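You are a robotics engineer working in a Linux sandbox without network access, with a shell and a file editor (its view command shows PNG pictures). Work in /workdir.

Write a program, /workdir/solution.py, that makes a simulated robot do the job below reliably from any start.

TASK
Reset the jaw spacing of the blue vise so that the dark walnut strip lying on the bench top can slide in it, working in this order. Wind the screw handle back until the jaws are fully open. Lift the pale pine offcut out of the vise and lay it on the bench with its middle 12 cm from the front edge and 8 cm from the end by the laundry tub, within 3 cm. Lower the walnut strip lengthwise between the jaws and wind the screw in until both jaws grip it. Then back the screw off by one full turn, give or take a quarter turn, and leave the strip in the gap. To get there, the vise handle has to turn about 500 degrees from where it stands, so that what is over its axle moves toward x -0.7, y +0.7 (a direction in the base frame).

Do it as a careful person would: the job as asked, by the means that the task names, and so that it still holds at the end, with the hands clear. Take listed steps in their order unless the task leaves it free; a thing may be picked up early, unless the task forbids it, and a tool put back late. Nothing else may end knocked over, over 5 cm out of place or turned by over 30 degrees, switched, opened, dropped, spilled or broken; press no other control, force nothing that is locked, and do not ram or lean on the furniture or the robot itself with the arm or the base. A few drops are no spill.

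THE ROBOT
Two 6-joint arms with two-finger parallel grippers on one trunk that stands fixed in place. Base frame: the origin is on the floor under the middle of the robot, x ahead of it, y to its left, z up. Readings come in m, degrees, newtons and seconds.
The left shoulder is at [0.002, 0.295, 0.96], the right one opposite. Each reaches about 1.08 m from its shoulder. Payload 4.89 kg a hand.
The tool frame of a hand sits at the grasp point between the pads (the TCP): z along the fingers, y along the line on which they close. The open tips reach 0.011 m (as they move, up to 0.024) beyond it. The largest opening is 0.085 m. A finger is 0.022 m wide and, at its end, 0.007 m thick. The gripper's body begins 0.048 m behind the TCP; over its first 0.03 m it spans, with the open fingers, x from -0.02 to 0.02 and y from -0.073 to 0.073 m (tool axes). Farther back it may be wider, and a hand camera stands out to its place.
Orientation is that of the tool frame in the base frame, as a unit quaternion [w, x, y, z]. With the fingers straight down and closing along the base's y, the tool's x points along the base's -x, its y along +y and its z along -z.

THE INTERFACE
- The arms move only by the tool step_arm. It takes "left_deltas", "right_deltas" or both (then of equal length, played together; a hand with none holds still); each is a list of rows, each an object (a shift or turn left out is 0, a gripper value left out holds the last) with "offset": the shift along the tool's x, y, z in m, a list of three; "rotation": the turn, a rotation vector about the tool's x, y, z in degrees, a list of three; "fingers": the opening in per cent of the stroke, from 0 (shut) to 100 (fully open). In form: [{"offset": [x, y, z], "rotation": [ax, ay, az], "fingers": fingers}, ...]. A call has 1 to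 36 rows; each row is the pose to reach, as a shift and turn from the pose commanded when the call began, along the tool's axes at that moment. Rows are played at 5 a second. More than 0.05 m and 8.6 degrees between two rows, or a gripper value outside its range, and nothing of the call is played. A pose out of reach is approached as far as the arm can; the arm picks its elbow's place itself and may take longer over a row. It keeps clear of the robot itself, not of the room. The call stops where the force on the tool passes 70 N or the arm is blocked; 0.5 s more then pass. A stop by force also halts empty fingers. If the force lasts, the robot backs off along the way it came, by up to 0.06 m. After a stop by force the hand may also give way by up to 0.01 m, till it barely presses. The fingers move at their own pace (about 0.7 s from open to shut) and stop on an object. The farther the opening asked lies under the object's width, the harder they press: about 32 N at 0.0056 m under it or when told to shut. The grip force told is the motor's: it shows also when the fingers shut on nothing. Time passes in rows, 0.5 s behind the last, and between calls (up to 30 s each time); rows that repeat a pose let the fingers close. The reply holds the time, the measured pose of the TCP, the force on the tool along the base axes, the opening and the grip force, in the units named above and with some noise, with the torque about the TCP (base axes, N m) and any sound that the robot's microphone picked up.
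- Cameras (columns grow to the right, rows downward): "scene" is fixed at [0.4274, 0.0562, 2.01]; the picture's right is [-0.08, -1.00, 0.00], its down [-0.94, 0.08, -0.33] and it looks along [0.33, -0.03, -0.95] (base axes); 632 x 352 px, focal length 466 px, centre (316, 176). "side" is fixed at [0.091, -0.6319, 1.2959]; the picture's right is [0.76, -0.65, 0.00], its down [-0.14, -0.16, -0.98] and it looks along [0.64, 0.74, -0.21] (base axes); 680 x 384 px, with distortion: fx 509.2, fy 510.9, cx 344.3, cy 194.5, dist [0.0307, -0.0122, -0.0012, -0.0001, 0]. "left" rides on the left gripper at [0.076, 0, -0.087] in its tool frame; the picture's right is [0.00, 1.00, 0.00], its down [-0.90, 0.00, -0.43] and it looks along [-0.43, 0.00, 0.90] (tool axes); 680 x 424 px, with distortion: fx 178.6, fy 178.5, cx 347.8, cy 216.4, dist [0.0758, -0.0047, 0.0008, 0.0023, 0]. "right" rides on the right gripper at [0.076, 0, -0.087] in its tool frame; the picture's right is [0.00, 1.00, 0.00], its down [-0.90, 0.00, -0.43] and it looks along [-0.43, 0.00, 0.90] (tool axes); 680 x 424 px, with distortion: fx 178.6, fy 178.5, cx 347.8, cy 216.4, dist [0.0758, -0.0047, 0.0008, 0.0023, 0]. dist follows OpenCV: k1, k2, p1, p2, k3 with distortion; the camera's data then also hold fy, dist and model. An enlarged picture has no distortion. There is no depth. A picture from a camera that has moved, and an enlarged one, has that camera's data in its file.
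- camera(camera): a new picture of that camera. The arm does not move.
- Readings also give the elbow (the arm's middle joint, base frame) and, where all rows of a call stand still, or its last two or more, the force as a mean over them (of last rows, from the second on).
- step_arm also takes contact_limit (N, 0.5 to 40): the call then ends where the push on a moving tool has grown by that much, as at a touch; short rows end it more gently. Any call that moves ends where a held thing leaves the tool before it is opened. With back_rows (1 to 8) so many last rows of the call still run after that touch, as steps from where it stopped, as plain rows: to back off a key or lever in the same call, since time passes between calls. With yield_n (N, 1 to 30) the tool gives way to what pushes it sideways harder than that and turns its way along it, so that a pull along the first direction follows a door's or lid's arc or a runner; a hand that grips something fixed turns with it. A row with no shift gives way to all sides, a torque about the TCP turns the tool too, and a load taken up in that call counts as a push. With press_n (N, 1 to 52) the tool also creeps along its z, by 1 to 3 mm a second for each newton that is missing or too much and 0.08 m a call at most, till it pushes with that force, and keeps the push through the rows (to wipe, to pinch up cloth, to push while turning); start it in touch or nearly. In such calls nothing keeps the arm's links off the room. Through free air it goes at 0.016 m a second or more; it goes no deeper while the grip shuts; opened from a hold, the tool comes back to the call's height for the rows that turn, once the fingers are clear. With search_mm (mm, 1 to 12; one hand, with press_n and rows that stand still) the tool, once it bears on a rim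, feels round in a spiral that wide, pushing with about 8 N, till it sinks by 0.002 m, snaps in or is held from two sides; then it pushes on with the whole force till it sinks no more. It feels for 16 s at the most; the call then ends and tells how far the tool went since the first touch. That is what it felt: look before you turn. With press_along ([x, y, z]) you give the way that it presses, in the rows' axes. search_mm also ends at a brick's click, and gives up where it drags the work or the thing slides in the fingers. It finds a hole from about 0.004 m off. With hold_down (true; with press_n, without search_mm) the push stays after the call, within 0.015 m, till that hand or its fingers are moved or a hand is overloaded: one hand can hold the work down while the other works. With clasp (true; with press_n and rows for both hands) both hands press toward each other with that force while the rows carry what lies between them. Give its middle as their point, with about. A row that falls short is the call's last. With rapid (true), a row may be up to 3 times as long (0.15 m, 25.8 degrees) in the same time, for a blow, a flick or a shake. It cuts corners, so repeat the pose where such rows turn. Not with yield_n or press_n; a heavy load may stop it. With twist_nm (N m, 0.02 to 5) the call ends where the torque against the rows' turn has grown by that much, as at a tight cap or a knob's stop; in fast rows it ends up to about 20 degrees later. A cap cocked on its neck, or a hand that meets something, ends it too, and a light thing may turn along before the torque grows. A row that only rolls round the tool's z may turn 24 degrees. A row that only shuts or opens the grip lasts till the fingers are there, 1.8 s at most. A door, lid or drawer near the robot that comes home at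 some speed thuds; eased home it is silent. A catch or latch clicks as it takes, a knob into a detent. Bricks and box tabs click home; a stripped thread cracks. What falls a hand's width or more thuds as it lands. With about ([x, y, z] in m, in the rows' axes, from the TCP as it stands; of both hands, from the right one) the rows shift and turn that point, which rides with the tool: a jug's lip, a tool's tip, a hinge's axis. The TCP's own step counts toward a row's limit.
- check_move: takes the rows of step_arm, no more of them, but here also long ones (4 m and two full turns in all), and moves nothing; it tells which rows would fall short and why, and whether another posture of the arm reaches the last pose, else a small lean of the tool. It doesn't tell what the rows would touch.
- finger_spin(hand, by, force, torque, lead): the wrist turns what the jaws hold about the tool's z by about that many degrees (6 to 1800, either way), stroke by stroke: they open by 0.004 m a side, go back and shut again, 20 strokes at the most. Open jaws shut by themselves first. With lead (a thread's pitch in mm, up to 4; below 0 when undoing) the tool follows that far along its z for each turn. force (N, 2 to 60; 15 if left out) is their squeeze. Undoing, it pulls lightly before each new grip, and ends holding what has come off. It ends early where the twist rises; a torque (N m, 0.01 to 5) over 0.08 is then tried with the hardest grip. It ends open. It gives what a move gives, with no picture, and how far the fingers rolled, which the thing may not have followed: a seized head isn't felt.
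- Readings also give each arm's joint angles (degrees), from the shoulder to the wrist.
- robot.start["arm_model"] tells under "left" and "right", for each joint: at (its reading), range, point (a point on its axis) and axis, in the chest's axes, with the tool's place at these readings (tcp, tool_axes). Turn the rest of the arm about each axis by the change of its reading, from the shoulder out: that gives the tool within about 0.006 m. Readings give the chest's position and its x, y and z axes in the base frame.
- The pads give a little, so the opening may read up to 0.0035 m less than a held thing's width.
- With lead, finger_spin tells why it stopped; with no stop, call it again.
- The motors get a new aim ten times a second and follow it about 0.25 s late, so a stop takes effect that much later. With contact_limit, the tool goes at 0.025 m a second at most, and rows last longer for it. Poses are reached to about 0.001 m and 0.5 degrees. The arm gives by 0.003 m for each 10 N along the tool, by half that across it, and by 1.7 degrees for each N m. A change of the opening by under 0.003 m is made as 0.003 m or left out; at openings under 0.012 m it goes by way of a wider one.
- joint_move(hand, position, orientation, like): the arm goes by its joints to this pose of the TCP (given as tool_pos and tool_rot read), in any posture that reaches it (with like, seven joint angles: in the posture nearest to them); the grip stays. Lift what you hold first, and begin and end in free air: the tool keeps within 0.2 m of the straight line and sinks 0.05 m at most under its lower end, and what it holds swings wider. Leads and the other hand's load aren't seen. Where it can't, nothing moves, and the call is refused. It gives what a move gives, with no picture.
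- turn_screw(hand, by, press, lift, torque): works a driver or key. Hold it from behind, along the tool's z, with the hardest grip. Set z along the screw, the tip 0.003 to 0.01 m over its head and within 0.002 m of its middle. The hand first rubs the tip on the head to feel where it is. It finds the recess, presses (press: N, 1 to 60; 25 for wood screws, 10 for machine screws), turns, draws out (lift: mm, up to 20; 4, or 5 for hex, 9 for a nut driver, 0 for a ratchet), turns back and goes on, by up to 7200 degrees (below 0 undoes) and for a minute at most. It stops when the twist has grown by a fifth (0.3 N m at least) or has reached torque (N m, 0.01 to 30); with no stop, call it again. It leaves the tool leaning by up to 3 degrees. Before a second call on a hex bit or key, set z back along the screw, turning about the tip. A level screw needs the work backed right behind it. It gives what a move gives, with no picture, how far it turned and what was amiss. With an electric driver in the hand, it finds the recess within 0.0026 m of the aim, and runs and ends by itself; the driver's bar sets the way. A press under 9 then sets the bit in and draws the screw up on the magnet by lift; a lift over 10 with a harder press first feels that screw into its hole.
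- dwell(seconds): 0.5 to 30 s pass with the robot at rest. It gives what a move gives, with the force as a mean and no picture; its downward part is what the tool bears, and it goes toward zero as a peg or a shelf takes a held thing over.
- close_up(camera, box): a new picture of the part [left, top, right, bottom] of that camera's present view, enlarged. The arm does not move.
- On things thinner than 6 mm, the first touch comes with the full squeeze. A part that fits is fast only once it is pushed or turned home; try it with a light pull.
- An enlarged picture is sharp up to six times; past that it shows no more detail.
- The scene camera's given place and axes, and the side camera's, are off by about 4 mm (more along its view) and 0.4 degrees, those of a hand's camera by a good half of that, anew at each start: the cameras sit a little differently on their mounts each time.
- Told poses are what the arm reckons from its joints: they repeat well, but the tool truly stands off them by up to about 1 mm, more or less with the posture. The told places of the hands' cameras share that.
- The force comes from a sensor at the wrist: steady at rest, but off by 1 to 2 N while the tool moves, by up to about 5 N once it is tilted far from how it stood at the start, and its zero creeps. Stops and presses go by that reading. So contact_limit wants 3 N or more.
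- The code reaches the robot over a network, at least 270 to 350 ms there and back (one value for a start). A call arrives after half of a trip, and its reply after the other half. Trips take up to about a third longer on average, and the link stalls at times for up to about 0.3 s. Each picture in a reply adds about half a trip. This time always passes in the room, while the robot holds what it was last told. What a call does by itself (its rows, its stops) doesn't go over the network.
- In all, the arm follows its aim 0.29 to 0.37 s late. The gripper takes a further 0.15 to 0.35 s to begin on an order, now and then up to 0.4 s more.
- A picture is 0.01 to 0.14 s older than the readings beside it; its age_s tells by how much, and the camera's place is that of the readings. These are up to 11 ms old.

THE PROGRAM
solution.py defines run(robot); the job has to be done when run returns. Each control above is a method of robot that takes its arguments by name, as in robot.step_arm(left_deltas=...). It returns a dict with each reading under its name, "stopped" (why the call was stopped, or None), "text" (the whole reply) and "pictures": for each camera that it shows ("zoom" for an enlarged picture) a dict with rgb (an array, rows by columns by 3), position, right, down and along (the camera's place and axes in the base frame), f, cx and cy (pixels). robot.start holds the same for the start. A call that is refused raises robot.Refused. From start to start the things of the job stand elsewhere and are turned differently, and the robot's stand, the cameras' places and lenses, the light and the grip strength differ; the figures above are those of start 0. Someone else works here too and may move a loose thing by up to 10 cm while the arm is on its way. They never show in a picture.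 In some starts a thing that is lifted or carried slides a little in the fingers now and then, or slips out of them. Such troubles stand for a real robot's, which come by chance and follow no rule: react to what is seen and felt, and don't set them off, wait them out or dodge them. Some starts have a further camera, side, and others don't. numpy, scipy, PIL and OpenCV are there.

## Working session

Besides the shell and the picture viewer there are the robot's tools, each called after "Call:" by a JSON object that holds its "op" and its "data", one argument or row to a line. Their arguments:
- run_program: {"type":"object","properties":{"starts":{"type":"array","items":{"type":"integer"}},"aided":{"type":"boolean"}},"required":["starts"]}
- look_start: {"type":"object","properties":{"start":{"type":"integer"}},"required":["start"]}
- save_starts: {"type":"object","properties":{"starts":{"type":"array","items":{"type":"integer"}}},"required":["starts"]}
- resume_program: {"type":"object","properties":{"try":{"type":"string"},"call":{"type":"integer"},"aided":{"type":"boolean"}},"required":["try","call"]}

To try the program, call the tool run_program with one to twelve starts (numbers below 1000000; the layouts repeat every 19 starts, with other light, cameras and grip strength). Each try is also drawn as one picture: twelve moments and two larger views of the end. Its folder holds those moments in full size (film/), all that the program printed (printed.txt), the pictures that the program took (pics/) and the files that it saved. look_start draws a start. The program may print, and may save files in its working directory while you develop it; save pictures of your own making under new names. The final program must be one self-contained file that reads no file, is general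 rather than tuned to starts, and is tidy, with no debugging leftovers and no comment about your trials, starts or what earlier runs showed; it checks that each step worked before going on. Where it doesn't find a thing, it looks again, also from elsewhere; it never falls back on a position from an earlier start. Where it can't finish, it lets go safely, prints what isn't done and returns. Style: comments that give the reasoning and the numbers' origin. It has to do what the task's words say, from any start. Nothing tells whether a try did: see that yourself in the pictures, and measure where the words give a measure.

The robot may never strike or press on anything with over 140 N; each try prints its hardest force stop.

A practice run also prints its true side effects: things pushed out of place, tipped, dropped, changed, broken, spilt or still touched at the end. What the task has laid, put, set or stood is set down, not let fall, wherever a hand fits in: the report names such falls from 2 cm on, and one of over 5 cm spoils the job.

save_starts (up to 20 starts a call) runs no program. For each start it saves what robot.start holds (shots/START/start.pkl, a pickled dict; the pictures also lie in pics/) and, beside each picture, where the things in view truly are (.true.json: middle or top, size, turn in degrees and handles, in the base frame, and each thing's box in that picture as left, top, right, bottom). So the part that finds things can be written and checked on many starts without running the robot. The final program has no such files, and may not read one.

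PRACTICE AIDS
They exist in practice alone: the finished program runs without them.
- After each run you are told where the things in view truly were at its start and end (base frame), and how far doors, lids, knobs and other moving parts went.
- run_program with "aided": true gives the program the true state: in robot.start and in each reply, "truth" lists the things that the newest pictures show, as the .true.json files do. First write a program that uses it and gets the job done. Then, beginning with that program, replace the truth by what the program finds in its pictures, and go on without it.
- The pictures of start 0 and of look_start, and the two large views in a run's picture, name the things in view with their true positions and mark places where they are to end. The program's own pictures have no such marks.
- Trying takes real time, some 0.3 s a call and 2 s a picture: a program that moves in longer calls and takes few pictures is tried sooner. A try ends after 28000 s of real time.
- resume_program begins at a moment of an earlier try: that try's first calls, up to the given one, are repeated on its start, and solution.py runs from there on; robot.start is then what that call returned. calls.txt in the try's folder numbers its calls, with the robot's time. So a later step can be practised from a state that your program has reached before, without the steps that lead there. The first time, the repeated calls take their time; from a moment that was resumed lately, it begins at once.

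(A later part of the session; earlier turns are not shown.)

```bash
cd /workdir && cat src/35_eyes.py src/40_crank.py
```

```text
class Eyes:
    """Finds the vise, its bench and the wood in the cameras' pictures."""
    CONVINCING = 0.5        # of a block's outline and colour; chance likenesses stay under it
    PLAIN = 0.7             # a match that needs no second picture

    def __init__(self, robot, arms, blocks):
        self.robot, self.arms, self.blocks = robot, {arm.side: arm for arm in arms}, blocks
        # The mounts' errors are those of the data sheet.
        errors = {'scene': (0.004, 0.4), 'left': (0.0022, 0.22), 'right': (0.0022, 0.22)}
        self.cameras = {name: Camera(robot.start['pictures'][name], *error) for name, error in errors.items()}
        self.vise = None
        self.log = []
        self.random = np.random.default_rng(0)

    def look(self, name):
        view = View(self.robot.camera(camera=name)['pictures'][name], self.cameras[name], self.arms.get(name))
        if self.vise:
            self.balance(view)
        return view

    def balance(self, view):
        """Take the zero of the camera's hue from the bench top, if that is seen from above."""
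        points = self.vise.bench_points(np.arange(-0.24, 0.25, 0.01), np.arange(0, 0.36, 0.01))
        pixels = view.project(points)
        bare = view.sample(view.colour('wood') * view.free, pixels) > 0.9
        bare &= unit(view.pose[:3, 3] - points)[..., 2] > 0.35
        if bare.sum() > 300:
            view.camera.cast += float(np.median(view.sample(view.hue(), pixels)[bare]))

    def screens(self, without=None):
        return [(block.pose, block.solid()) for block in self.blocks if block is not without and block.pose is not None]

    def spots(self, view, colour, height, count):
        """Random points, at these heights, that show the colour."""
        rows, columns = np.nonzero(view.colour(colour) * view.free > 0.6)
        if not len(rows):
            return np.zeros((0, 3))
        return view.on_plane(self.random.choice(np.c_[columns, rows], count), height)

    # -- the vise and the bench

    def find_vise(self, views, pine):
        """The vise, roughly, from afar: the place in reach where the pictures show pine between two
        blue jaw tops, and where its whole outline fits as well."""
        heights = self.random.uniform(0.75, 1.25, 12000)
        spots = np.concatenate([self.spots(view, 'blue', heights, len(heights)) for view in views])
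        if not len(spots):
            return False
        spots = spots[np.all([view.sample(view.colour('blue'), view.project(spots)[None])[0] > 0.5 for view in views]
                             + [np.linalg.norm(spots - arm.base, axis=1) < 1.15 for arm in self.arms.values()], axis=0)]
        gap = pine.size[1] + 0.002
        seat = shift(0, -gap / 2, Vise.FLOOR + pine.size[2] / 2)
        top = Solid('blue', cuboid((-0.053, 0.053), (-0.013, 0.013), (Vise.TOP - 0.003, Vise.TOP)))
        parts = [(seat, pine.solid()), (shift(0, 0.02, 0), top), (shift(0, -gap - 0.02, 0), top)]
        votes = {(view, colour): view.votes(colour) for view in views for colour in ('pine', 'blue')}

        def score(x):
            # Pixels are scaled to areas, or whatever is nearer would win. The weakest part counts
            # extra: walls have pine, and the robot has blue.
            areas = np.array([view.cover(votes[view, solid.colour], moves(x) @ pose, solid)
                              * ((x[:, :3] - view.pose[:3, 3]) ** 2).sum(1) for view in views for pose, solid in parts])
            return np.where((x[:, 2] > 0.65) & (x[:, 2] < 1.2), areas.sum(0) + 3 * areas.min(0), -np.inf)

        for _ in range(8):
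            if not len(spots):
                break
            seeds = np.c_[spots - Vise.TOP * Z, self.random.uniform(-180, 180, spots.shape) * Z]
            frame = moves([search(score, seeds, (0.015, 0.015, 0.04, 0, 0, 12))[0]])[0]
            if frame[:2, 1] @ frame[:2, 3] < 0:     # the tops look alike either way round; the handle faces the robot
                frame = frame @ shift(0, -gap, 0) @ turn(Z, 180)
            self.vise, pine.pose = Vise(frame), frame @ seat
            self.vise.gap = gap
            share = self.measure_vise(views, pine, (0.015, 0.012, 0.01, 0.006))
            self.log.append(round(share, 2))
            if share > 0.4:     # a right fit finds over half of the outline, a wrong one under a fifth
                self.balance(views[0])
                return True
            far = np.linalg.norm(spots - frame[:3, 3], axis=1)
            spots = spots[far > far.min() + 0.2]
        self.vise = pine.pose = None
        return False

    def find_knob(self, views):
        """Set the handle's angle to where the knob is seen, within half a turn of where it was."""
        vise = self.vise
        changes = np.arange(-180, 180, 3)
        poses = vise.frame @ shift(0, -vise.gap, 0) @ moves([(0, 0, 0, 0, -vise.angle - by, 0) for by in changes])
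        black = sum(view.cover(view.colour('black') * view.free, poses, vise.KNOB) for view in views)
        share = black / np.maximum(sum(view.cover(view.free, poses, vise.KNOB) for view in views), 100)
        found = np.max(share) > 0.4     # gloss leaves three quarters of the knob black; shadows come to a fifth
        if found:
            vise.turned_to(vise.angle + changes[np.argmax(share)])
        return found

    def measure_vise(self, views, pine, reaches, calibrate=False):
        """Lay the outline of the vise, and of the pine on its slide, on the pictures; returns the share
        of it that was found. Hand views rolled half a turn apart see a camera's mounting error with
        opposite signs, so with calibrate the same fit also tells how the cameras sit."""
        vise, solid = self.vise, pine.solid()
        seat = vise.local(pine.pose)

        def model(x):
            parts = vise.parts(x[:6])
            return parts + [(parts[0][0] @ seat @ shift(x[6], x[7], 0) @ turn(Z, x[8]), solid)]

        cameras = [c for c in self.cameras.values() if calibrate and any(view.camera is c for view in views)]
        x, share = fit(views, model, (0.02, 0.02, 0.03, 5, 0.005, 5, 0.02, 0.003, 1), reaches, cameras=cameras)
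        pine.pose = model(x)[-1][0]
        vise.correct(x[:6])
        return share

    def bench_edge(self, views, points, places):
        """Of the places that the rows of points stand for, the one where wood ends; None if that
        isn't in sight. Only a camera over the bench has the floor, not the bench's side, beyond it."""
        votes = np.zeros(len(places))
        for view in views:
            clear = first_hit(view.pose[:3, 3], points.reshape(-1, 3), self.vise.parts() + self.screens())[0]
            votes += (view.sample(view.votes('wood'), view.project(points))
                      * np.isinf(clear).reshape(points.shape[:2])).mean(1)
        total = np.cumsum(votes)
        edge = int(np.argmax(total))
        # At least 4 mm worth of rows must show wood before the edge, and floor behind it.
        seen = min(total[edge] - total[max(edge - 20, 0)], total[edge] - total[edge:edge + 20].min()) > 4
        return places[edge] if seen else None

    def find_bench(self, views):
        """The front edge, and the end by the tub, which is the left one for someone at the vise."""
        vise = self.vise
        ys, xs = np.arange(0, -0.2, -0.001), np.arange(-0.09, -0.6, -0.001)
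        front = self.bench_edge(views, vise.bench_points(np.arange(-0.2, 0.2, 0.005), ys), ys)
        end = self.bench_edge(views, vise.bench_points(xs, np.arange(0, 0.12, 0.004)).swapaxes(0, 1), xs)
        if front is None or end is None:
            return False
        vise.front, vise.end = front, end
        return True

    def find_clutter(self, view):
        """Boxes round whatever else lies on the bench. Hand tools are under 15 mm thick."""
        vise, cell = self.vise, 0.004
        corner = np.array([vise.end + 0.01, vise.front + 0.01])
        points = vise.bench_points(np.arange(corner[0], 0.22, cell), np.arange(corner[1], 0.45, cell))
        hidden = np.isfinite(first_hit(view.pose[:3, 3], points.reshape(-1, 3), vise.parts() + self.screens())[0])
        hidden = cv2.dilate(hidden.reshape(points.shape[:2]).astype(np.uint8), np.ones((5, 5)))
        pixels = view.project(points)
        tint, hue = view.sample(view.red + view.yellow, pixels), view.sample(view.hue(), pixels)
        bare = (hidden == 0) & (view.sample(view.free, pixels) > 0.99)
        # Steel and paper have under 0.6 of the bench's tint, its stains and shadows over 0.8.
        other = bare & ((tint < 0.7 * np.median(tint[bare])) | (np.abs(hue) > 0.25))
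        other = cv2.morphologyEx(other.astype(np.uint8), cv2.MORPH_OPEN, np.ones((2, 2)))       # specks of paint
        vise.clutter = []
        for contour in cv2.findContours(other, cv2.RETR_EXTERNAL, cv2.CHAIN_APPROX_SIMPLE)[0]:
            centre, size, angle = cv2.minAreaRect(contour)
            if max(size) * cell > 0.02:
                pose = vise.frame @ shift(*(corner + np.multiply(centre, cell)), vise.BENCH) @ turn(Z, angle)
                vise.clutter.append((pose, np.r_[np.add(size, 1) * cell / 2, 0.015]))

    # -- the wood

    def lay_on(self, views, block, solid, place, slack, reaches, blotch=0):
        """Lay a block's outline on the pictures; place(move) is its pose after a small move. Returns
        that pose and how convincing it is, from 0 to 1: by the outline found and by the colour within.
        What would be in sight of it has to account for the blotch, in pixels, that led to it."""
        screens = self.vise.parts() + self.screens(block)
        x, share = fit(views, lambda x: [(place(moves([x])[0]), solid)], slack, reaches, screens)
        pose = place(moves([x])[0])
        area, coloured = np.sum([view.filled((pose, solid), screens) for view in views], axis=0)
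        return pose, share * coloured / max(area, blotch, 200)

    def match(self, views, block, solid, seeds, spread, low, high):
        """The pose, in the span from low to high in the vise's frame, that best explains the block's
        colour, and how convincing it is. spread tells which ways the block may move."""
        frame, votes = self.vise.frame, {view: view.votes(block.colour) for view in views}

        def inside(x):
            # Close to a lens a few patches of skin would outvote everything else.
            off = [np.linalg.norm(apply(frame, x[:, :3]) - view.pose[:3, 3], axis=1) > 0.12 for view in views]
            return np.all(off, axis=0) & ((x[:, :3] >= low) & (x[:, :3] <= high)).all(1)

        def score(x):
            poses = frame @ moves(x)
            pixels = sum(view.cover(votes[view], poses, solid) for view in views)
            # A slight pull toward the last known place settles what the pictures leave open.
            pull = 0 if block.pose is None else np.linalg.norm(poses[:, :3, 3] - block.pose[:3, 3], axis=1)
            return np.where(inside(x), pixels * (1 - 0.5 * np.minimum(pull, 0.1)), -np.inf)

        seeds = self.random.permutation(seeds[inside(seeds)])[:1500]
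        best, pixels = search(score, seeds, spread) if len(seeds) else (None, 0)
        if pixels < 100:
            return None, 0.0
        rough = frame @ moves([best])[0]
        return self.lay_on(views, block, solid, lambda move: rough @ move, np.multiply(spread, 0.5),
                           (0.008, 0.004, 0.003), 0.9 * pixels)

    def find(self, block, views, least=CONVINCING, askew=False):
        """Look for the block lying flat on the bench or on a part of the vise; with askew, any way up.
        Takes the pose that suits all the pictures best, if it is more convincing than least."""
        vise, count = self.vise, 8000
        # What it may lie on: the height, the span of its middle, and how far it can be turned there.
        # On the bench that span ends where the left hand's reach does.
        supports = [(vise.BENCH, (vise.end, vise.front), (0.22, 0.5), 90),
                    (vise.FLOOR, (-0.06, 0.016 - vise.gap), (0.06, -0.016), 0),
                    (vise.TOP, (-0.07, -0.04 - vise.gap), (0.07, 0.045), 90),
                    (vise.ANVIL, (-0.04, 0.07), (0.04, 0.135), 90)]
        if block.pose is not None:      # where it was last, it most likely still is
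            supports.sort(key=lambda support: abs(support[0] + block.size[2] / 2 - vise.local(block.pose)[2, 3]))
        rolls = (0,) if block.size[1] == block.size[2] else (0, 90)
        guesses = [(roll, floor + block.size[2 - roll // 90] / 2, low, high, (0, 0, yaw))
                   for roll in rolls for floor, low, high, yaw in supports]
        if askew:
            guesses.append((0, 0.03, (vise.end, vise.front - 0.08), (0.22, 0.5), (45, 45, 90)))
        best, sure = None, least
        for roll, height, low, high, turns in guesses:
            lying, free = Block(block.name, block.colour, block.size[[0, 2, 1]] if roll else block.size), any(turns[:2])
            heights = vise.frame[2, 3] + height + free * self.random.uniform(-0.08, 0.08, count)
            spots = np.concatenate([self.spots(view, block.colour, heights, count) for view in views])
            seeds = np.c_[apply(np.linalg.inv(vise.frame), spots), self.random.uniform(-1, 1, spots.shape) * turns]
            spread = (0.015, 0.015, 0.015 * free, 12 * free, 12 * free, 8 if turns[2] else 0.2)
            pose, quality = self.match(views, block, lying.solid(), seeds, spread,
                                       low + (height - 0.001 - 0.09 * free,), high + (height + 0.001 + 0.12 * free,))
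            self.log.append((roll, round(height, 3), round(quality, 2)))
            if quality - 0.05 * free > sure:        # more freedom always fits a little better
                best, sure = pose @ turn(X, -roll), quality
                if sure > self.PLAIN and not askew:
                    break
        if best is not None:
            block.settle(best)
        return best is not None

    def confirm(self, block, view):
        """Whether the block is seen within a few mm of where it was; corrects its pose by that."""
        pose, quality = self.lay_on([view], block, block.solid(), lambda move: block.pose @ move,
                                    (0.002, 0.002, 0.002, 1, 1, 1), (0.008, 0.004, 0.003))
        self.log.append(('confirm', round(quality, 2)))
        if quality > self.CONVINCING:
            block.pose = pose
        return quality > self.CONVINCING

    def find_slip(self, block, view, tool, held):
        """The slide and the droop of the block since it was held so; None if it can't be made out."""
        solid = block.solid(0.002)
        slips = np.array(list(itertools.product(np.arange(0, 0.045, 0.006), (0, 5, 10, 16, 24, 33, 44, 56, 70))))
        poses = np.array([tool @ slipped(held, *slip) for slip in slips])
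        # Setting the block down mends too little droop but not too much, so doubt goes to less.
        likely = 0.85 ** (np.sqrt(slips[:, 0] / 0.02) + np.sqrt(slips[:, 1] / 4))
        # An end that hides behind the hand spoils no outline, so the colour covered counts too.
        covered = view.cover(view.votes(block.colour), poses, solid)
        quality = np.zeros(len(slips))
        for i in np.flatnonzero(covered > 0.7 * covered.max()):
            quality[i] = self.lay_on([view], block, solid, lambda move: poses[i] @ move,
                                     (0.002, 0.001, 0.002, 0, 0.5, 0.3), (0.004, 0.002))[1]
        best = np.argmax(likely * covered * quality)
        self.log.append(('slip', round(quality[0], 2), round(quality[best], 2), int((quality > 0).sum())))
        return slips[best] if quality[best] > self.CONVINCING else None

# ---------------------------------------------------------------- the crank

class Crank:
    """The right hand at the vise's handle.

    The knob is fast on its bar and would roll out of a hand that only circles. So the hand rolls
    along with it and closes along the knob's path: one pad pushes, and a small error in the
    circle only lets the knob creep across the pads. At the wrist's end the hand takes a new grip.
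    """
    OPEN = 0.045            # 14 mm of room on each side of the 17 mm knob
    DEPTH = 0.010           # TCP past the knob's end: the tips then stay 15 mm off the bar
    ROLL_END = 166          # the last joint ends at 175 degrees
    ARC = 64                # a call's turn; in a longer one the running force swings far enough to stop it
    STOP_FORCE = 12         # the screw runs at about 6 N

    def __init__(self, arm, vise):
        self.arm, self.vise, self.flip = arm, vise, 0

    def pose(self, angle, back=0.0):
        vise = self.vise
        out = vise.gap + (angle - vise.angle) / 360 * vise.PITCH + vise.KNOB_END - self.DEPTH + back
        return vise.frame @ turn(Y, -angle) @ shift(vise.CRANK, -out, 0) @ turn(X, -90) @ turn(Z, self.flip)

    def room(self, way):
        """How far the wrist can follow the knob in that direction (+1 opens, -1 shuts)."""
        roll = self.arm.solve(self.pose(self.vise.angle)[None])[1][0]
        return self.ROLL_END + way * self.arm.sense * roll if abs(roll) < self.ROLL_END + 3 else 0

    def choose_grip(self, way):
        rooms = []
        for self.flip in (0, 180):
            rooms.append(self.room(way))
        self.flip = 180 * int(np.argmax(rooms))

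    def follow(self):
        """The gripped knob is where the pads are."""
        x, _, z = self.vise.local(self.arm.pose)[:3, 3]
        self.vise.turned_to(self.vise.angle + wrap(np.degrees(np.arctan2(z, x)) - self.vise.angle))

    def holding(self):
        return 0.013 < self.arm.width < 0.022

    def take(self, way, boxes):
        self.choose_grip(way)
        at_knob = self.pose(self.vise.angle)
        if not self.arm.travel(self.pose(self.vise.angle, back=0.06), boxes, self.OPEN):
            raise Trouble('the right hand has no clear way to the handle')
        if self.arm.play(self.arm.line(self.arm.pose, at_knob, 0.005), contact_limit=4):
            return False
        self.arm.fingers(0)
        return self.holding()

    def regrip(self, way):
        arm, before = self.arm, self.flip
        arm.fingers(self.OPEN)
        here = self.pose(self.vise.angle)
        arm.play([here])
        self.choose_grip(way)
        if self.flip != before:
            # Half a turn toward the middle of the joint's range, in rows that only roll.
            arm.play([arm.pose @ turn(Z, -arm.sense * np.sign(arm.roll) * 179 * k / 8) for k in range(1, 9)])
            arm.play([self.pose(self.vise.angle)])
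        arm.fingers(0)

    def release(self):
        self.arm.fingers(self.OPEN)
        self.arm.play(self.arm.line(self.arm.pose, self.arm.pose @ shift(0, 0, -0.07)))

    def arc(self, by, row=8, **options):
        start = self.vise.angle
        count = int(np.ceil(abs(by) / row))
        stop = self.arm.play([self.pose(start + by * k / count) for k in range(1, count + 1)], loaded=True, **options)
        self.follow()
        return stop

    def blocked(self, way):
        """Lead the knob by 7 degrees, which the arm's give turns into about 17 N, or 1 N m.

        A free screw follows to within 3 degrees; at a stop it stays, and is now hand-tight.
        """
        before = self.vise.angle
        self.arc(7 * way, row=1.5)
        stuck = self.holding() and way * (self.vise.angle - before) < 2
        self.arm.play([self.pose(self.vise.angle)], loaded=True)
        return stuck

    def wind(self, goal):
        """Turn the gripped knob to the angle goal. Returns 'there', 'blocked' or 'lost'."""
        way = np.sign(goal - self.vise.angle)
        for _ in range(60):
            left = way * (goal - self.vise.angle)
            if not self.holding():
                return 'lost'
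            if left < 5:
                return 'there'
            if self.room(way) < 25:
                self.regrip(way)
                continue
            # 8 degrees of the wrist's range are kept for trying a stop.
            if self.arc(way * min(left, self.ARC, self.room(way) - 8), contact_limit=self.STOP_FORCE):
                if self.holding() and self.blocked(way):
                    return 'blocked'
        return 'lost'
```

```bash
cd /workdir && cat src/50_plan.py src/60_job.py
```

```text
# ---------------------------------------------------------------- planning for the left hand

class Planner:
    """Finds grips and ways for the wood.

    The jaws hide the middle of a block in the vise, so there it is held by one end. The bench lies
    at the edge of the arm's reach, so the hand has to lean outward; it leans along the block, which
    keeps the pads flat on its sides.

    margin is asked for on top of the least room and reach. A plan made with a margin still holds
    without it when the next look shows things a little differently.
    """
    SIDE_ROOM = 0.012       # between each open pad and the wood
    TIGHT = 0.002           # least room at a grip, where all places are freshly measured
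    LOOSE = 0.018           # least room under way,
    SLIP = (0.01, 6)        # even if the block slides and droops this far in the pads between two looks

    def __init__(self, arm, vise, blocks, margin):
        self.arm, self.vise, self.blocks, self.margin = arm, vise, blocks, margin

    def boxes(self, without=None, nudge=0):
        """Everything solid, the bench first."""
        others = [block.box() for block in self.blocks if block is not without and block.pose is not None]
        return self.vise.boxes() + [(pose, half - (nudge, nudge, 0)) for pose, half in self.vise.clutter] + others

    def opening(self, block):
        return min(block.size[1] + 2 * self.SIDE_ROOM, STROKE)

    def room(self, poses, block, opening):
        """The hand's room at each pose, less the margin. The bench top is left out of that as long as
        the hand is clear of it, since the fingertips come near it at every grip."""
        bench, *rest = self.boxes(block)
        poses = np.asarray(poses)
        room = np.full(len(poses), -1.0)
        able = self.arm.solve(poses)[0] >= REACH_SPARE + self.margin
        able[able] = self.arm.clearance(poses[able], [bench], opening) >= min(self.margin, 0) + 0.002
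        room[able] = self.arm.clearance(poses[able], rest, opening) - self.margin
        return room

    def load_room(self, poses, block, held, slip=(0, 0)):
        outline = np.concatenate([apply(slipped(held, *each), block.outline()) for each in {(0, 0), slip}])
        points = apply(np.asarray(poses), outline)
        return np.min([box_distance(points, *box).min(1) for box in self.boxes(block)], axis=0)

    def passable(self, way, block, opening, room):
        return self.room(way, block, opening).min() >= room and self.arm.steady(way)

    @staticmethod
    @functools.cache
    def holds(length, width, height):
        """The tool poses in a block's frame that are worth trying, and how good each is by itself.

        A hold nearer the middle has less to bear against the block's weight, a deeper one has more
        of the pads on it, and an upright hand has more lean left to make up for a slip.
        """
        half = np.array([length, width, height]) / 2
        # The TCP stays 28 mm or more over the block's foot, so that the tips miss what it lies on.
        depths = [depth for depth in (0.022, 0.015, 0.009, 0.004) if height - depth > 0.028]
        # The hand's body has to miss the block too, and so do the links that swing in behind the pads.
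        spheres = [sphere for sphere in hand_spheres(0) if sphere[1] == 0]
        spheres = np.array(spheres + [(x, 0, z, 0) for x in np.linspace(-0.02, 0.02, 9) for z in (-0.028, -0.04)])
        poses, worth = [], []
        for inset, lean, ahead in itertools.product((0.014, 0.02, 0.028, 0.036, 0.055, 0.075, 0.1, 0.125, 0.15),
                                                    range(10, 66, 5), (False, True)):
            for depth in depths:
                hold = shift(inset - length / 2, 0, height / 2 - depth) @ leaning(lean, ahead)
                if (box_distance(apply(hold, spheres[:, :3]), np.eye(4), half) > spheres[:, 3]).all():
                    arm = min(inset, length - inset)
                    poses += [hold, turn(Z, 180) @ hold]
                    worth += [0.3 * min(arm, 0.036) + 0.02 * arm + 0.4 * depth - 2e-5 * lean] * 2
                    break
        return np.array(poses), np.array(worth)

    def ease(self, tools, block, opening):
        """How well the hand fits at each pose: room and spare reach, up to what is ample."""
        room = self.room(tools, block, opening)
        ease = np.minimum(room, 0.01) + 0.3 * np.minimum(self.arm.solve(tools)[0], 0.03)
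        return np.where(room >= self.TIGHT, ease, -np.inf)

    def can_grip(self, block, pose):
        return self.ease(pose @ self.holds(*block.size)[0], block, self.opening(block)).max() > -1

    def over(self, grip):
        """The pose from which a grip is looked at and gone to."""
        return self.arm.in_reach(shift(0, 0, 0.07) @ grip @ shift(0, 0, -0.03))

    def near(self, grip):
        """The last pose on the way to a grip at which the tips are still above the wood."""
        return self.arm.in_reach(shift(0, 0, 0.045) @ grip @ shift(0, 0, -0.005))

    def can_descend(self, block, grip):
        way = self.arm.line(self.over(grip), self.near(grip)) + self.arm.line(self.near(grip), grip, 0.008)
        return self.passable([self.over(grip)] + way, block, self.opening(block), self.TIGHT)

    def raised(self, tool, rise):
        """The way straight up, bent toward the shoulder where the reach runs out."""
        return [self.arm.in_reach(p) for p in self.arm.line(tool, shift(0, 0, rise) @ tool, 0.015)]

    def carry(self, block, tool, held, goal):
        """The way that takes a block, held at the pose held in the tool frame, from the tool pose to
        straight over its goal, as low as is clear: (way up, way across), or None."""
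        arm, width = self.arm, block.size[1]
        end = goal @ np.linalg.inv(held)
        if self.room([end], block, self.opening(block))[0] < self.TIGHT:        # room to let go
            return None
        # The block goes down straight from where it is clear of whatever stands beside its goal.
        shaft = np.array([shift(0, 0, rise) @ end for rise in np.arange(0.005, 0.22, 0.01)])
        hand, load = self.room(shaft, block, width), self.load_room(shaft, block, held)
        clear = np.minimum(hand, self.load_room(shaft, block, held, self.SLIP)) >= self.LOOSE + 0.002
        top = np.argmax(clear)
        if not clear[top] or min(hand[:top].min(), load[:top].min()) < 0 or not arm.steady(shaft[:top + 1]):
            return None
        above = shaft[top]
        for height in np.arange(above[2, 3], above[2, 3] + 0.18, 0.015):
            up = self.raised(tool, max(height - tool[2, 3], 0))
            down = self.raised(above, max(up[-1][2, 3] - above[2, 3], 0))[::-1]
            across = [arm.in_reach(p) for p in arm.line(up[-1], down[0])] + down[1:] + [above]
            # The way up starts in touch, so it only must not go deeper into anything.
            start = min(self.load_room([tool], block, held)[0], 0) - 0.002
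            if (self.passable(up + across, block, width, min(self.room([tool], block, width)[0], 0))
                    and self.load_room(up, block, held).min() >= start
                    and min(self.room(across, block, width).min(),
                            self.load_room(across, block, held, self.SLIP).min()) >= self.LOOSE):
                return up, across
        return None

    def delivery(self, block, tool, held, goals):
        """The first goal that the held block can be taken to, either end first, and the way there."""
        for goal in goals:
            for end in (goal, goal @ turn(Z, 180)):
                way = self.carry(block, tool, held, end)
                if way:
                    return end, way
        return None

    def transfer(self, block, pose, goals):
        """The best grip that takes the block from pose to one of the goals, and that goal; or None."""
        holds, worth = self.holds(*block.size)
        opening = self.opening(block)
        worth = worth + self.ease(pose @ holds, block, opening)
        marks = [(0, 0, 0), (0.076, 0, -0.087)]     # TCP and camera
        for miss in block.missed:                   # what failed once is better tried another way
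            worth -= 0.01 * (np.abs(apply(pose @ holds, marks) - apply(miss, marks)).max((1, 2)) < 0.02)
        holds, worth = holds[worth > -1], worth[worth > -1]
        if not len(holds):
            return None
        ends = [goal @ turn(Z, half) for goal in goals for half in (0, 180)]
        table = np.array([worth + self.ease(end @ holds, block, opening) for end in ends])
        table -= 0.001 * (np.arange(len(ends)) // 2)[:, None]       # goals come in the order of preference
        rolls = np.array([self.arm.solve(p @ holds)[1] for p in [pose] + ends])
        table[np.abs(rolls[1:] - rolls[0]) > 180] = -np.inf         # the last joint's end lies between
        for best in np.argsort(-table, axis=None)[:24]:
            i, j = np.unravel_index(best, table.shape)
            grip = pose @ holds[j]
            if (table[i, j] > -1 and self.can_descend(block, grip)
                    and self.carry(block, grip, np.linalg.inv(holds[j]), ends[i])):
                return grip, ends[i]
        return None

    def lying(self, block, x, y, angle):
        """The block's pose on the bench at a place and heading in the vise's frame."""
        return self.vise.frame @ shift(x, y, self.vise.BENCH + block.size[2] / 2) @ turn(Z, angle)

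    def has_room(self, block, pose, room, nudge=0):
        """Whether the block could lie there: on the bench and that far from everything else, once the
        loose tools have given way by nudge."""
        points = apply(pose, block.outline())
        x, y, _ = apply(np.linalg.inv(self.vise.frame), points).T
        if x.min() < self.vise.end - 0.02 or y.min() < self.vise.front - 0.02:      # an end may stand over
            return False
        return all(box_distance(points, *box).min() >= room for box in self.boxes(block, nudge)[1:])

    def waysides(self, block, pose):
        """Free places on the bench, those nearest to a pose first."""
        local = self.vise.local(pose)
        steps = np.arange(-0.18, 0.181, 0.03)
        moves = sorted(itertools.product(steps, steps, range(-75, 91, 15)),
                       key=lambda m: np.hypot(m[0], m[1]) + abs(m[2]) * 0.001)
        for dx, dy, twist in moves:
            place = self.lying(block, local[0, 3] + dx, local[1, 3] + dy, heading(local) + twist)
            if self.has_room(block, place, 0.02):
                yield place

    def relay(self, block, pose, goals):
        """Where no one grip suits both ends: a grip, and a wayside at which to change it; or None."""
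        if not self.can_grip(block, pose):
            return None
        # The block comes to lie at the wayside only about as meant, hence the wider margin.
        later = Planner(self.arm, self.vise, self.blocks, self.margin + 0.004)
        useful = (place for place in self.waysides(block, pose) if later.transfer(block, place, goals))
        for place in itertools.islice(useful, 40):
            found = self.transfer(block, pose, [place])
            if found:
                return found
        return None

    def trail(self, block, pose, spot, step, nudge):
        """The poses through which a block goes while a spot on it is drawn along by equal steps, as far
        as it has room. The far end only follows lengthwise, so the block turns like a trailer."""
        path = [pose]
        while len(path) < 28:
            along, aside, _ = step @ path[-1][:3, :3]
            # The tips' friction against the turn makes the trailer act a tenth longer.
            swing = np.degrees(aside / (1.1 * (spot[0] + block.size[0] / 2)))
            path.append(path[-1] @ shift(spot + (along, aside, 0)) @ turn(Z, swing) @ shift(-spot))
            if len(path) > 3 and not self.has_room(block, path[-1], 0.004, nudge):
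                break
        return path[:-2]

    def drag(self, block, pose, goals):
        """For a block that lies across the arm's line too far out for any grip: the shortest drag by
        the shut fingertips, pressed on one end, that brings it in reach. Returns the tool's poses, or
        None. Only if nothing else will do may the block nudge a tool aside, by 15 mm at most."""
        length, _, height = block.size
        for onward, nudge, stride in ((self.transfer, 0, 1), (self.transfer, 0.015, 1), (self.relay, 0.015, 5)):
            options = []
            for inset, end, bearing in itertools.product((0.02, 0.045), (0, 180), range(-105, 106, 15)):
                spot, frame = np.array([length / 2 - inset, 0, height / 2]), pose @ turn(Z, end)
                path = self.trail(block, frame, spot, 0.008 * (frame @ turn(Z, bearing))[:3, 0], nudge)
                options += [(count + 200 * inset, path[:count], spot) for count in range(len(path), 6, -2)]
            for _, path, spot in sorted(options, key=lambda option: option[0])[::stride]:
                # Tried two steps short, since the drag only comes out about as meant.
                way = self.can_grip(block, path[-3]) and self.pressing(block, apply(np.array(path), [spot])[:, 0])
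                if way and onward(block, path[-3], goals):
                    return way
        return None

    def pressing(self, block, path):
        """Tool poses, all turned alike, that keep the shut tips on a path of points; or None."""
        out = path[0] - self.arm.base
        for lean, skew, ahead in itertools.product(range(30, 66, 5), (-10, -20, 0, -30, 10), (True, False)):
            # What touches is the tips' lower edge: 24 mm past the TCP and half a finger's width aside.
            hand = (turn(Z, np.degrees(np.arctan2(out[1], out[0])) + skew) @ leaning(lean, ahead)
                    @ shift(0.011 if ahead else -0.011, 0, -0.024))
            way = [shift(point) @ hand for point in path]
            if self.passable(way, block, 0, self.TIGHT) and self.passable(
                    [self.over(way[0]), way[0], way[-1], self.over(way[-1])], block, 0, self.TIGHT):
                return way
        return None


# ---------------------------------------------------------------- the job

class Job:
    """The task's steps. Each one ends with a check, and raises Trouble if that can't be met."""

    # Tool poses, in the vise's frame, from which the hand cameras look.
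    LOOKOUTS = [shift(-0.16, 0.08, 0.22) @ leaning(22, True),                   # the bench by the tub
                shift(-0.16, 0.02, 0.2) @ turn(Z, 70) @ leaning(20, False)]
    TOPS = [shift(-0.08, -0.024, 0.17) @ leaning(30, True),                     # down the gap
            shift(-0.05, -0.024, 0.17) @ leaning(35, False)]
    FRONTS = [shift(x, -0.29, z) @ turn(X, -90) @ turn(Z, roll)                 # the handle
              for x, z, roll in ((0.03, 0.05, 0), (-0.03, 0.05, 180), (0, 0.03, 90))]

    def __init__(self, robot):
        self.left, self.right = Arm(robot, 'left'), Arm(robot, 'right')
< truncated lines 258-333 >
...     return
            thorough = False
        raise Trouble(f'the {block.name} is nowhere to be seen')

    def glance(self, block):
        """Look from where the hand is whether the block still lies as it did. Returns the small
        shift that it is now seen to have, or None if it has been moved."""
        before, view = block.pose, self.eyes.look('left')
        flat = before[2, 2] > 0.99999
        if not (self.eyes.find(block, [view]) if flat else self.eyes.confirm(block, view)):
            return None
        # Ends that are out of sight, or seen at a grazing angle, say nothing new about the place lengthwise.
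        kept = block.pose @ shift(-between(before, block.pose)[0][0], 0, 0)
        pixels = view.project(apply(np.array([kept, block.pose]), cuboid((-1, 1), (-1, 1), (1,)) * block.size / 2))
        if (np.linalg.norm(pixels[1] - pixels[0], axis=1) * view.sample(view.free, pixels)).max() < 4:
            block.pose = kept
        offset, spin = between(before, block.pose)
        small = np.linalg.norm(offset) < 0.012 and np.linalg.norm(spin) < 5
        return block.pose @ np.linalg.inv(before) if small else None

    # -- the screw

    def sight_knob(self):
        if not any(self.eyes.find_knob(self.views(self.right, self.FRONTS)) for _ in range(2)):
            raise Trouble("the handle's knob is nowhere to be seen")

    def wind(self, goal):
        """Take the knob, turn it to the angle goal and let go; returns whether it was blocked before."""
        for _ in range(5):
            outcome = 'lost'
            if self.crank.take(np.sign(goal - self.vise.angle), self.plan.boxes()):
                outcome = self.crank.wind(goal)
            self.crank.release()
            if outcome != 'lost':
                return outcome == 'blocked'
            self.sight_knob()
        raise Trouble('the right hand does not keep hold of the handle')

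    def wind_to_stop(self, first, last):
        """Wind toward a stop that should lie between two gaps; False if there is none. A stop that
        comes sooner counts only if a new grip finds it too."""
        vise = self.vise
        for _ in range(2):
            if not self.wind(vise.angle + (last - vise.gap) / vise.PITCH * 360):
                return False
            if (vise.gap - first) * (last - first) >= 0:
                break
        return True

    def open_vise(self):
        stopped = self.wind_to_stop(self.open_gap - 0.002, self.open_gap + 0.012)
        if not stopped or self.vise.gap < self.walnut.size[1] + 0.006:
            raise Trouble('the jaws do not open to a stop that leaves room for the strip')
        self.go(self.right, self.FRONTS[-1])        # out of the left hand's way

    def clamp(self):
        """The jaws grip the strip when the screw stops at its width; the gap is known to 1.5 mm."""
        width = self.walnut.size[1]
        for again in (False, True):
            if again:
                self.open_vise()
                self.seat_walnut()
            if self.wind_to_stop(width + 0.003, width - 0.004) and self.vise.gap < width + 0.003:
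                self.clamped_at = self.vise.angle
                return
        raise Trouble('the jaws do not close on the strip')

    def back_off(self):
        goal = self.clamped_at + 360
        for _ in range(3):
            self.wind(goal)
            self.sight_knob()
            if abs(self.vise.angle - goal) < 45:    # half of what the task allows
                return
        raise Trouble('the handle does not come to stand one turn back')

    # -- the wood

    def holding(self, block):
        return abs(self.left.width - block.size[1]) < 0.006

    def arrive(self, block, tool, opening):
        """Bring the hand over a tool pose on the block, and glance at it."""
        if not self.left.travel(self.plan.over(tool), self.plan.boxes(), opening):
            return None
        return self.glance(block)

    def pick(self, block, grip):
        """Grip the block, with a last look from just above it; False if it isn't in the hand then."""
        arm, plan, vise = self.left, self.plan, self.vise
        change = self.arrive(block, grip, plan.opening(block))
        if change is None or not plan.can_descend(block, change @ grip):
            return False
        grip = change @ grip
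        arm.play(arm.line(arm.pose, plan.near(grip)))
        change = self.glance(block)
        if change is not None:
            grip = change @ grip
            if vise.seats(block):       # the pads draw it to the middle, so that it comes out without scraping
                grip = vise.frame @ shift(0, -vise.gap / 2 - vise.local(block.pose)[1, 3], 0) @ vise.local(grip)
            arm.play(arm.line(arm.pose, grip, 0.005), contact_limit=4)
            if np.linalg.norm(between(arm.pose, grip)[0]) < 0.006:
                arm.fingers(0)
                if self.holding(block):
                    block.pose = squared(block.pose, arm.pose)
                    self.load = block
                    self.gripped = self.held = np.linalg.solve(arm.pose, block.pose)
                    return True
        self.withdraw(block)
        return False

    def withdraw(self, block):
        arm = self.left
        arm.fingers(self.plan.opening(block))
        self.load = None
        near, over = self.plan.near(arm.pose), self.plan.over(arm.pose)
        arm.play(arm.line(arm.pose, near, 0.012) + arm.line(near, over))

    def move_load(self, way, **options):
        """Move the held block; raises Dropped if it leaves the pads."""
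        if self.left.play(way, **options):
            self.left.fingers(0)        # a stop halts empty fingers before they are shut
        if not self.holding(self.load):
            raise Dropped
        self.load.pose = self.left.pose @ self.held

    def has_slipped(self):
        """Look how the block sits in the pads; whether that has changed."""
        arm, before = self.left, self.held
        slip = self.eyes.find_slip(self.load, self.eyes.look('left'), arm.pose, self.gripped)
        if slip is not None:
            self.held = slipped(self.gripped, *slip)
        self.move_load([arm.pose])
        return not np.allclose(before, self.held)

    def carry(self, goals):
        """Take the held block over the first goal that it can get to, or else over a wayside.
        Returns that place, or None if there is no way to any."""
        arm, plan, block = self.left, self.plan, self.load
        for lifted in (False, True, True, True, True):
            places = itertools.chain(goals, itertools.islice(plan.waysides(block, block.pose), 60))
            found = plan.delivery(block, arm.pose, self.held, places)
            if found is None:
                return None
            goal, (up, across) = found
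            way = up + across * lifted      # the first lift alone shows how the grip bears the weight
            self.move_load(way + way[-1:])
            if not self.has_slipped() and lifted and np.linalg.norm(between(arm.pose, way[-1])[0]) < 0.004:
                break
        return goal

    def lower(self, goal):
        """Lower the held block by touch; False if it meets something before it is at its goal.

        It is aimed too low, by 4 mm and by all that it seems to have slipped, so that the touch ends
        the move. A free end that hangs a little touches first, and 6 N on it turn the block level.
        """
        end = shift(0, 0, -0.004 - np.linalg.norm((self.held - self.gripped)[:3, 3])) @ goal @ np.linalg.inv(self.held)
        self.move_load(self.left.line(self.left.pose, end, 0.005), contact_limit=6)
        # A slide that went unseen brings the touch sooner, but not as soon as a jaw's top, 50 mm up.
        return (self.load.pose - goal)[2, 3] < 0.03

    def let_go(self):
        """Lower the held block straight onto whatever is under it, and leave it there."""
        arm = self.left
        height = self.vise.local(arm.pose)[2, 3] - self.vise.BENCH - 0.025      # the tips reach 24 mm past the TCP
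        arm.play(arm.line(arm.pose, shift(0, 0, -height) @ arm.pose, 0.005), contact_limit=6)
        self.withdraw(self.load)

    def put(self, goals):
        """Set the held block down, at one of the goals if it can be; False if it fell instead."""
        block = self.load
        try:
            for _ in range(4):
                goal = self.carry(goals)
                if goal is None:
                    break
                if self.lower(goal):
                    self.withdraw(block)
                    return True
                # Something is in the way there, so only goals that lie to its side are left.
                goals = [other for other in goals
                         if np.abs(apply(np.linalg.solve(goal, other), [-0.1 * X, 0.1 * X])[:, 1]).max() > 0.002]
        except Dropped:
            block.pose = None
            self.withdraw(block)
            return False
        self.let_go()
        return True

    def draw_in(self, block, way):
        """Drag the block by the shut fingertips; False if it isn't found under them."""
        arm = self.left
        change = self.arrive(block, way[0], 0)
        if change is None:
            return False
        way = [arm.in_reach(change @ pose) for pose in way]
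        arm.play(arm.line(arm.pose, shift(0, 0, 0.015) @ way[0]))
        touched = bool(arm.play(arm.line(arm.pose, shift(0, 0, -0.008) @ way[0], 0.003), contact_limit=3))
        if touched:
            level = shift(0, 0, arm.pose[2, 3] - way[0][2, 3])
            # 6 N is three times the strip's weight: it sticks to the pads and slides on the bench.
            arm.play([arm.pose] * 3 + [level @ pose for pose in way], press_n=6, press_along=(-arm.pose[2, :3]).tolist())
        arm.play(self.plan.raised(arm.pose, 0.07))
        return touched

    def bring(self, block, places):
        """Get a block to its goal, by as many grips as that takes. places() gives the goals and some
        spare ones. A block that fell is taken up again even if it happens to lie right, and whatever
        goes wrong is followed by a thorough look."""
        fell = doubt = False
        for _ in range(12):
            self.locate(block, doubt)
            if self.in_place(block) and not fell:
                return
            goals, spares = places()
            ways = itertools.product(filter(None, (goals, spares)),
                                     (Planner.transfer, Planner.relay, Planner.drag), (self.wary, self.bold))
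            found = None
            for wanted, method, planner in ways:
                found = method(planner, block, block.pose, wanted)
                if found:
                    break
            if not found:
                if doubt:
                    break
                doubt = True
            elif method is Planner.drag:
                doubt = not self.draw_in(block, found)
            elif self.pick(block, found[0]):
                fell = doubt = not self.put([found[1]] + (goals + spares) * (method is Planner.transfer))
            else:
                block.missed.append(found[0])
                doubt = True
        if block.pose is None or not self.in_place(block):
            raise Trouble(f'the hand finds no way to take the {block.name} to its place')

    def pine_place(self, dx=0, dy=0, angle=0):
        """The task's place for the pine: 8 cm from the bench's end and 12 cm from its front."""
        return self.plan.lying(self.pine, self.vise.end + 0.08 + dx, self.vise.front + 0.12 + dy, angle)

    def in_place(self, block):
        if block is self.walnut:
            return self.vise.seats(block)
        # 2 of the task's 3 cm; the rest is left to the error of measuring.
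        return np.linalg.norm((block.pose - self.pine_place())[:3, 3]) < 0.02

    def lay_pine(self):
        def places():
            # At 120 degrees it clears the vise's foot and the bench's edges, and leaves the most room
            # for the hand at the strip. Another heading, or 12 mm aside, will do if that is taken.
            poses = [self.pine_place(dx, dy, angle)
                     for dx, dy in ((0, 0), (0, -0.012), (-0.012, 0), (0.012, 0))
                     for angle in (120, 130, 110, 140, 100, 150, 90, 75, 60)]
            free = [pose for pose in poses if self.plan.has_room(self.pine, pose, 0.004)]
            return free[:1], free[1:12]

        self.bring(self.pine, places)

    def seat_walnut(self):
        vise, walnut = self.vise, self.walnut

        def places():
            # Its middle may be 12 mm off the slide's, which leaves the fingers more room beside the jaws.
            poses = [vise.frame @ shift(dx, dy - vise.gap / 2, vise.FLOOR + walnut.size[2] / 2)
                     for dy in (0, 0.003, -0.003) for dx in (0, -0.004, -0.008, -0.012)]
            return poses[:4], poses[4:]

        self.bring(walnut, places)

    def review(self):
        """With the hands clear, see that the wood is still in place: someone may have moved it."""
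        for _ in range(3):
            self.stand_down()
            view = self.eyes.look('scene')
            if all(self.eyes.find(block, [view]) and self.in_place(block) for block in self.blocks):
                return
            for block in self.blocks:       # only a close look counts against it
                self.locate(block)
            if all(map(self.in_place, self.blocks)):
                return
            self.lay_pine()
            self.locate(self.walnut)
            if not self.in_place(self.walnut):
                for step in (self.open_vise, self.seat_walnut, self.clamp, self.back_off):
                    step()
        raise Trouble('the wood does not stay in place')

    def stand_down(self):
        """Let go of whatever is still held, and take both hands well clear."""
        if self.vise is None:
            return
        if self.load:
            self.let_go()
        if self.right.width < Crank.OPEN - 0.01:
            self.crank.release()
        for arm, pose in self.home.items():
            arm.travel(pose, self.plan.boxes(), STROKE)


def run(robot):
    job = Job(robot)
    steps = [('find the vise and the wood', job.survey),
             ('open the jaws fully', job.open_vise),
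             ('lay the pine offcut on the bench', job.lay_pine),
             ('lower the walnut strip between the jaws', job.seat_walnut),
             ('grip the strip with the jaws', job.clamp),
             ('back the screw off by one turn', job.back_off),
             ('see that all is still in place', job.review)]
    try:
        while steps:
            steps[0][1]()
            del steps[0]
    except (Trouble, robot.Refused) as trouble:
        print(f'Stopped: {trouble}. Not done: ' + '; '.join(name for name, _ in steps) + '.')
    try:
        job.stand_down()
    except (Trouble, robot.Refused) as trouble:
        print(f'Not done: taking the hands clear ({trouble}).')
```

```bash
cd /workdir && sed -n 1,100p src/60_job.py
```

```text
# ---------------------------------------------------------------- the job

class Job:
    """The task's steps. Each one ends with a check, and raises Trouble if that can't be met."""

    # Tool poses, in the vise's frame, from which the hand cameras look.
    LOOKOUTS = [shift(-0.16, 0.08, 0.22) @ leaning(22, True),                   # the bench by the tub
                shift(-0.16, 0.02, 0.2) @ turn(Z, 70) @ leaning(20, False)]
    TOPS = [shift(-0.08, -0.024, 0.17) @ leaning(30, True),                     # down the gap
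            shift(-0.05, -0.024, 0.17) @ leaning(35, False)]
    FRONTS = [shift(x, -0.29, z) @ turn(X, -90) @ turn(Z, roll)                 # the handle
              for x, z, roll in ((0.03, 0.05, 0), (-0.03, 0.05, 180), (0, 0.03, 90))]

    def __init__(self, robot):
        self.left, self.right = Arm(robot, 'left'), Arm(robot, 'right')
        self.home = {arm: arm.pose for arm in (self.left, self.right)}
        self.pine = Block('pine offcut', 'pine', (0.22, 0.038, 0.06))
        self.walnut = Block('walnut strip', 'walnut', (0.2, 0.038, 0.038))
        self.blocks = [self.pine, self.walnut]
        self.eyes = Eyes(robot, self.home, self.blocks)
        self.vise = self.crank = self.wary = self.bold = self.plan = None
        self.load = None                # the block in the left hand,
        self.gripped = self.held = None  # and its pose in the tool frame, at the grip and now
        self.open_gap = None            # about where the jaws' travel ends
        self.clamped_at = None          # the handle's angle when the jaws gripped the strip

    # -- looking

    def go(self, arm, pose):
        """Take an empty hand to a pose in the vise's frame; False if there is no clear way."""
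        return arm.travel(arm.in_reach(self.vise.frame @ pose), self.plan.boxes(), STROKE)

    def views(self, arm, poses):
        return [self.eyes.look(arm.side) for pose in poses if self.go(arm, pose)]

    def first_sight(self):
        """Find the vise with the fixed camera, or else with both hands' cameras, tipped up to look
        ahead. That turns the hands in place, the only move known to be clear so far. Returns the
        fixed camera's picture."""
        far = self.eyes.look('scene')
        if self.eyes.find_vise([far], self.pine):
            return far
        for arm in self.home:
            arm.play(arm.line(arm.pose, arm.pose @ turn(Y, -35)))
        far, *near = map(self.eyes.look, ('scene', 'left', 'right'))
        if self.eyes.find_vise([far], self.pine) or self.eyes.find_vise(near, self.pine):
            return far
        raise Trouble('the blue vise with the pine offcut in it is nowhere to be seen')

    def survey(self):
        eyes, far = self.eyes, self.first_sight()
        self.vise = vise = eyes.vise
        self.crank = Crank(self.right, vise)
        self.wary, self.bold, self.plan = (Planner(self.left, vise, self.blocks, margin)
                                           for margin in (0.003, 0.0, -0.002))
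        above = []
        for _ in range(2):
            # The first place may be 2 cm off, so the closest view waits for a better one.
            above, seemed = self.views(self.left, self.LOOKOUTS[::-1] + self.TOPS[:1]), vise.frame[:3, 3]
            eyes.measure_vise([far] + above, self.pine, (0.025, 0.015, 0.01, 0.006))
            far.trim(seemed, vise.frame[:3, 3])
            fronts = self.views(self.right, self.FRONTS)
            close = above + fronts + self.views(self.left, self.TOPS[1:])
            for reaches in ((0.01, 0.006, 0.004), (0.006, 0.004, 0.003, 0.003)):
                knob = eyes.find_knob(fronts)
                share = eyes.measure_vise([far] + close, self.pine, reaches, calibrate=True)
            # A right fit finds about 0.7 of the outline; the rest is lost in shade and gloss.
            if knob and share > 0.45 and eyes.find_bench(above):
                break
        else:
            raise Trouble('the vise and the edges of its bench can not be measured')
        if not eyes.find(self.walnut, [far], eyes.PLAIN):
            self.locate(self.walnut)
        eyes.find_clutter(far)
        self.open_gap = vise.gap + 500 / 360 * vise.PITCH       # the task's figure

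    def locate(self, block, thorough=False):
        """Find a block anew, wherever it has been moved or has fallen to, and the other one with it.
        One picture will do for a block that plainly lies flat; how one leans takes all of them."""
        eyes = self.eyes
        for _ in range(2):
            views = []
            for pose in self.LOOKOUTS + self.TOPS + [None]:
                if pose is None:        # the fixed camera, with the arm out of its sight
                    self.left.travel(self.home[self.left], self.plan.boxes(), STROKE)
                new = [eyes.look('scene')] if pose is None else self.views(self.left, [pose])
                views += new
                if new and block in [each for each in self.blocks if eyes.find(each, new, eyes.PLAIN)] and not thorough:
                    return
            if eyes.find(block, views, askew=True):
                return
            thorough = False
        raise Trouble(f'the {block.name} is nowhere to be seen')

    def glance(self, block):
        """Look from where the hand is whether the block still lies as it did. Returns the small
        shift that it is now seen to have, or None if it has been moved."""
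        before, view = block.pose, self.eyes.look('left')
```

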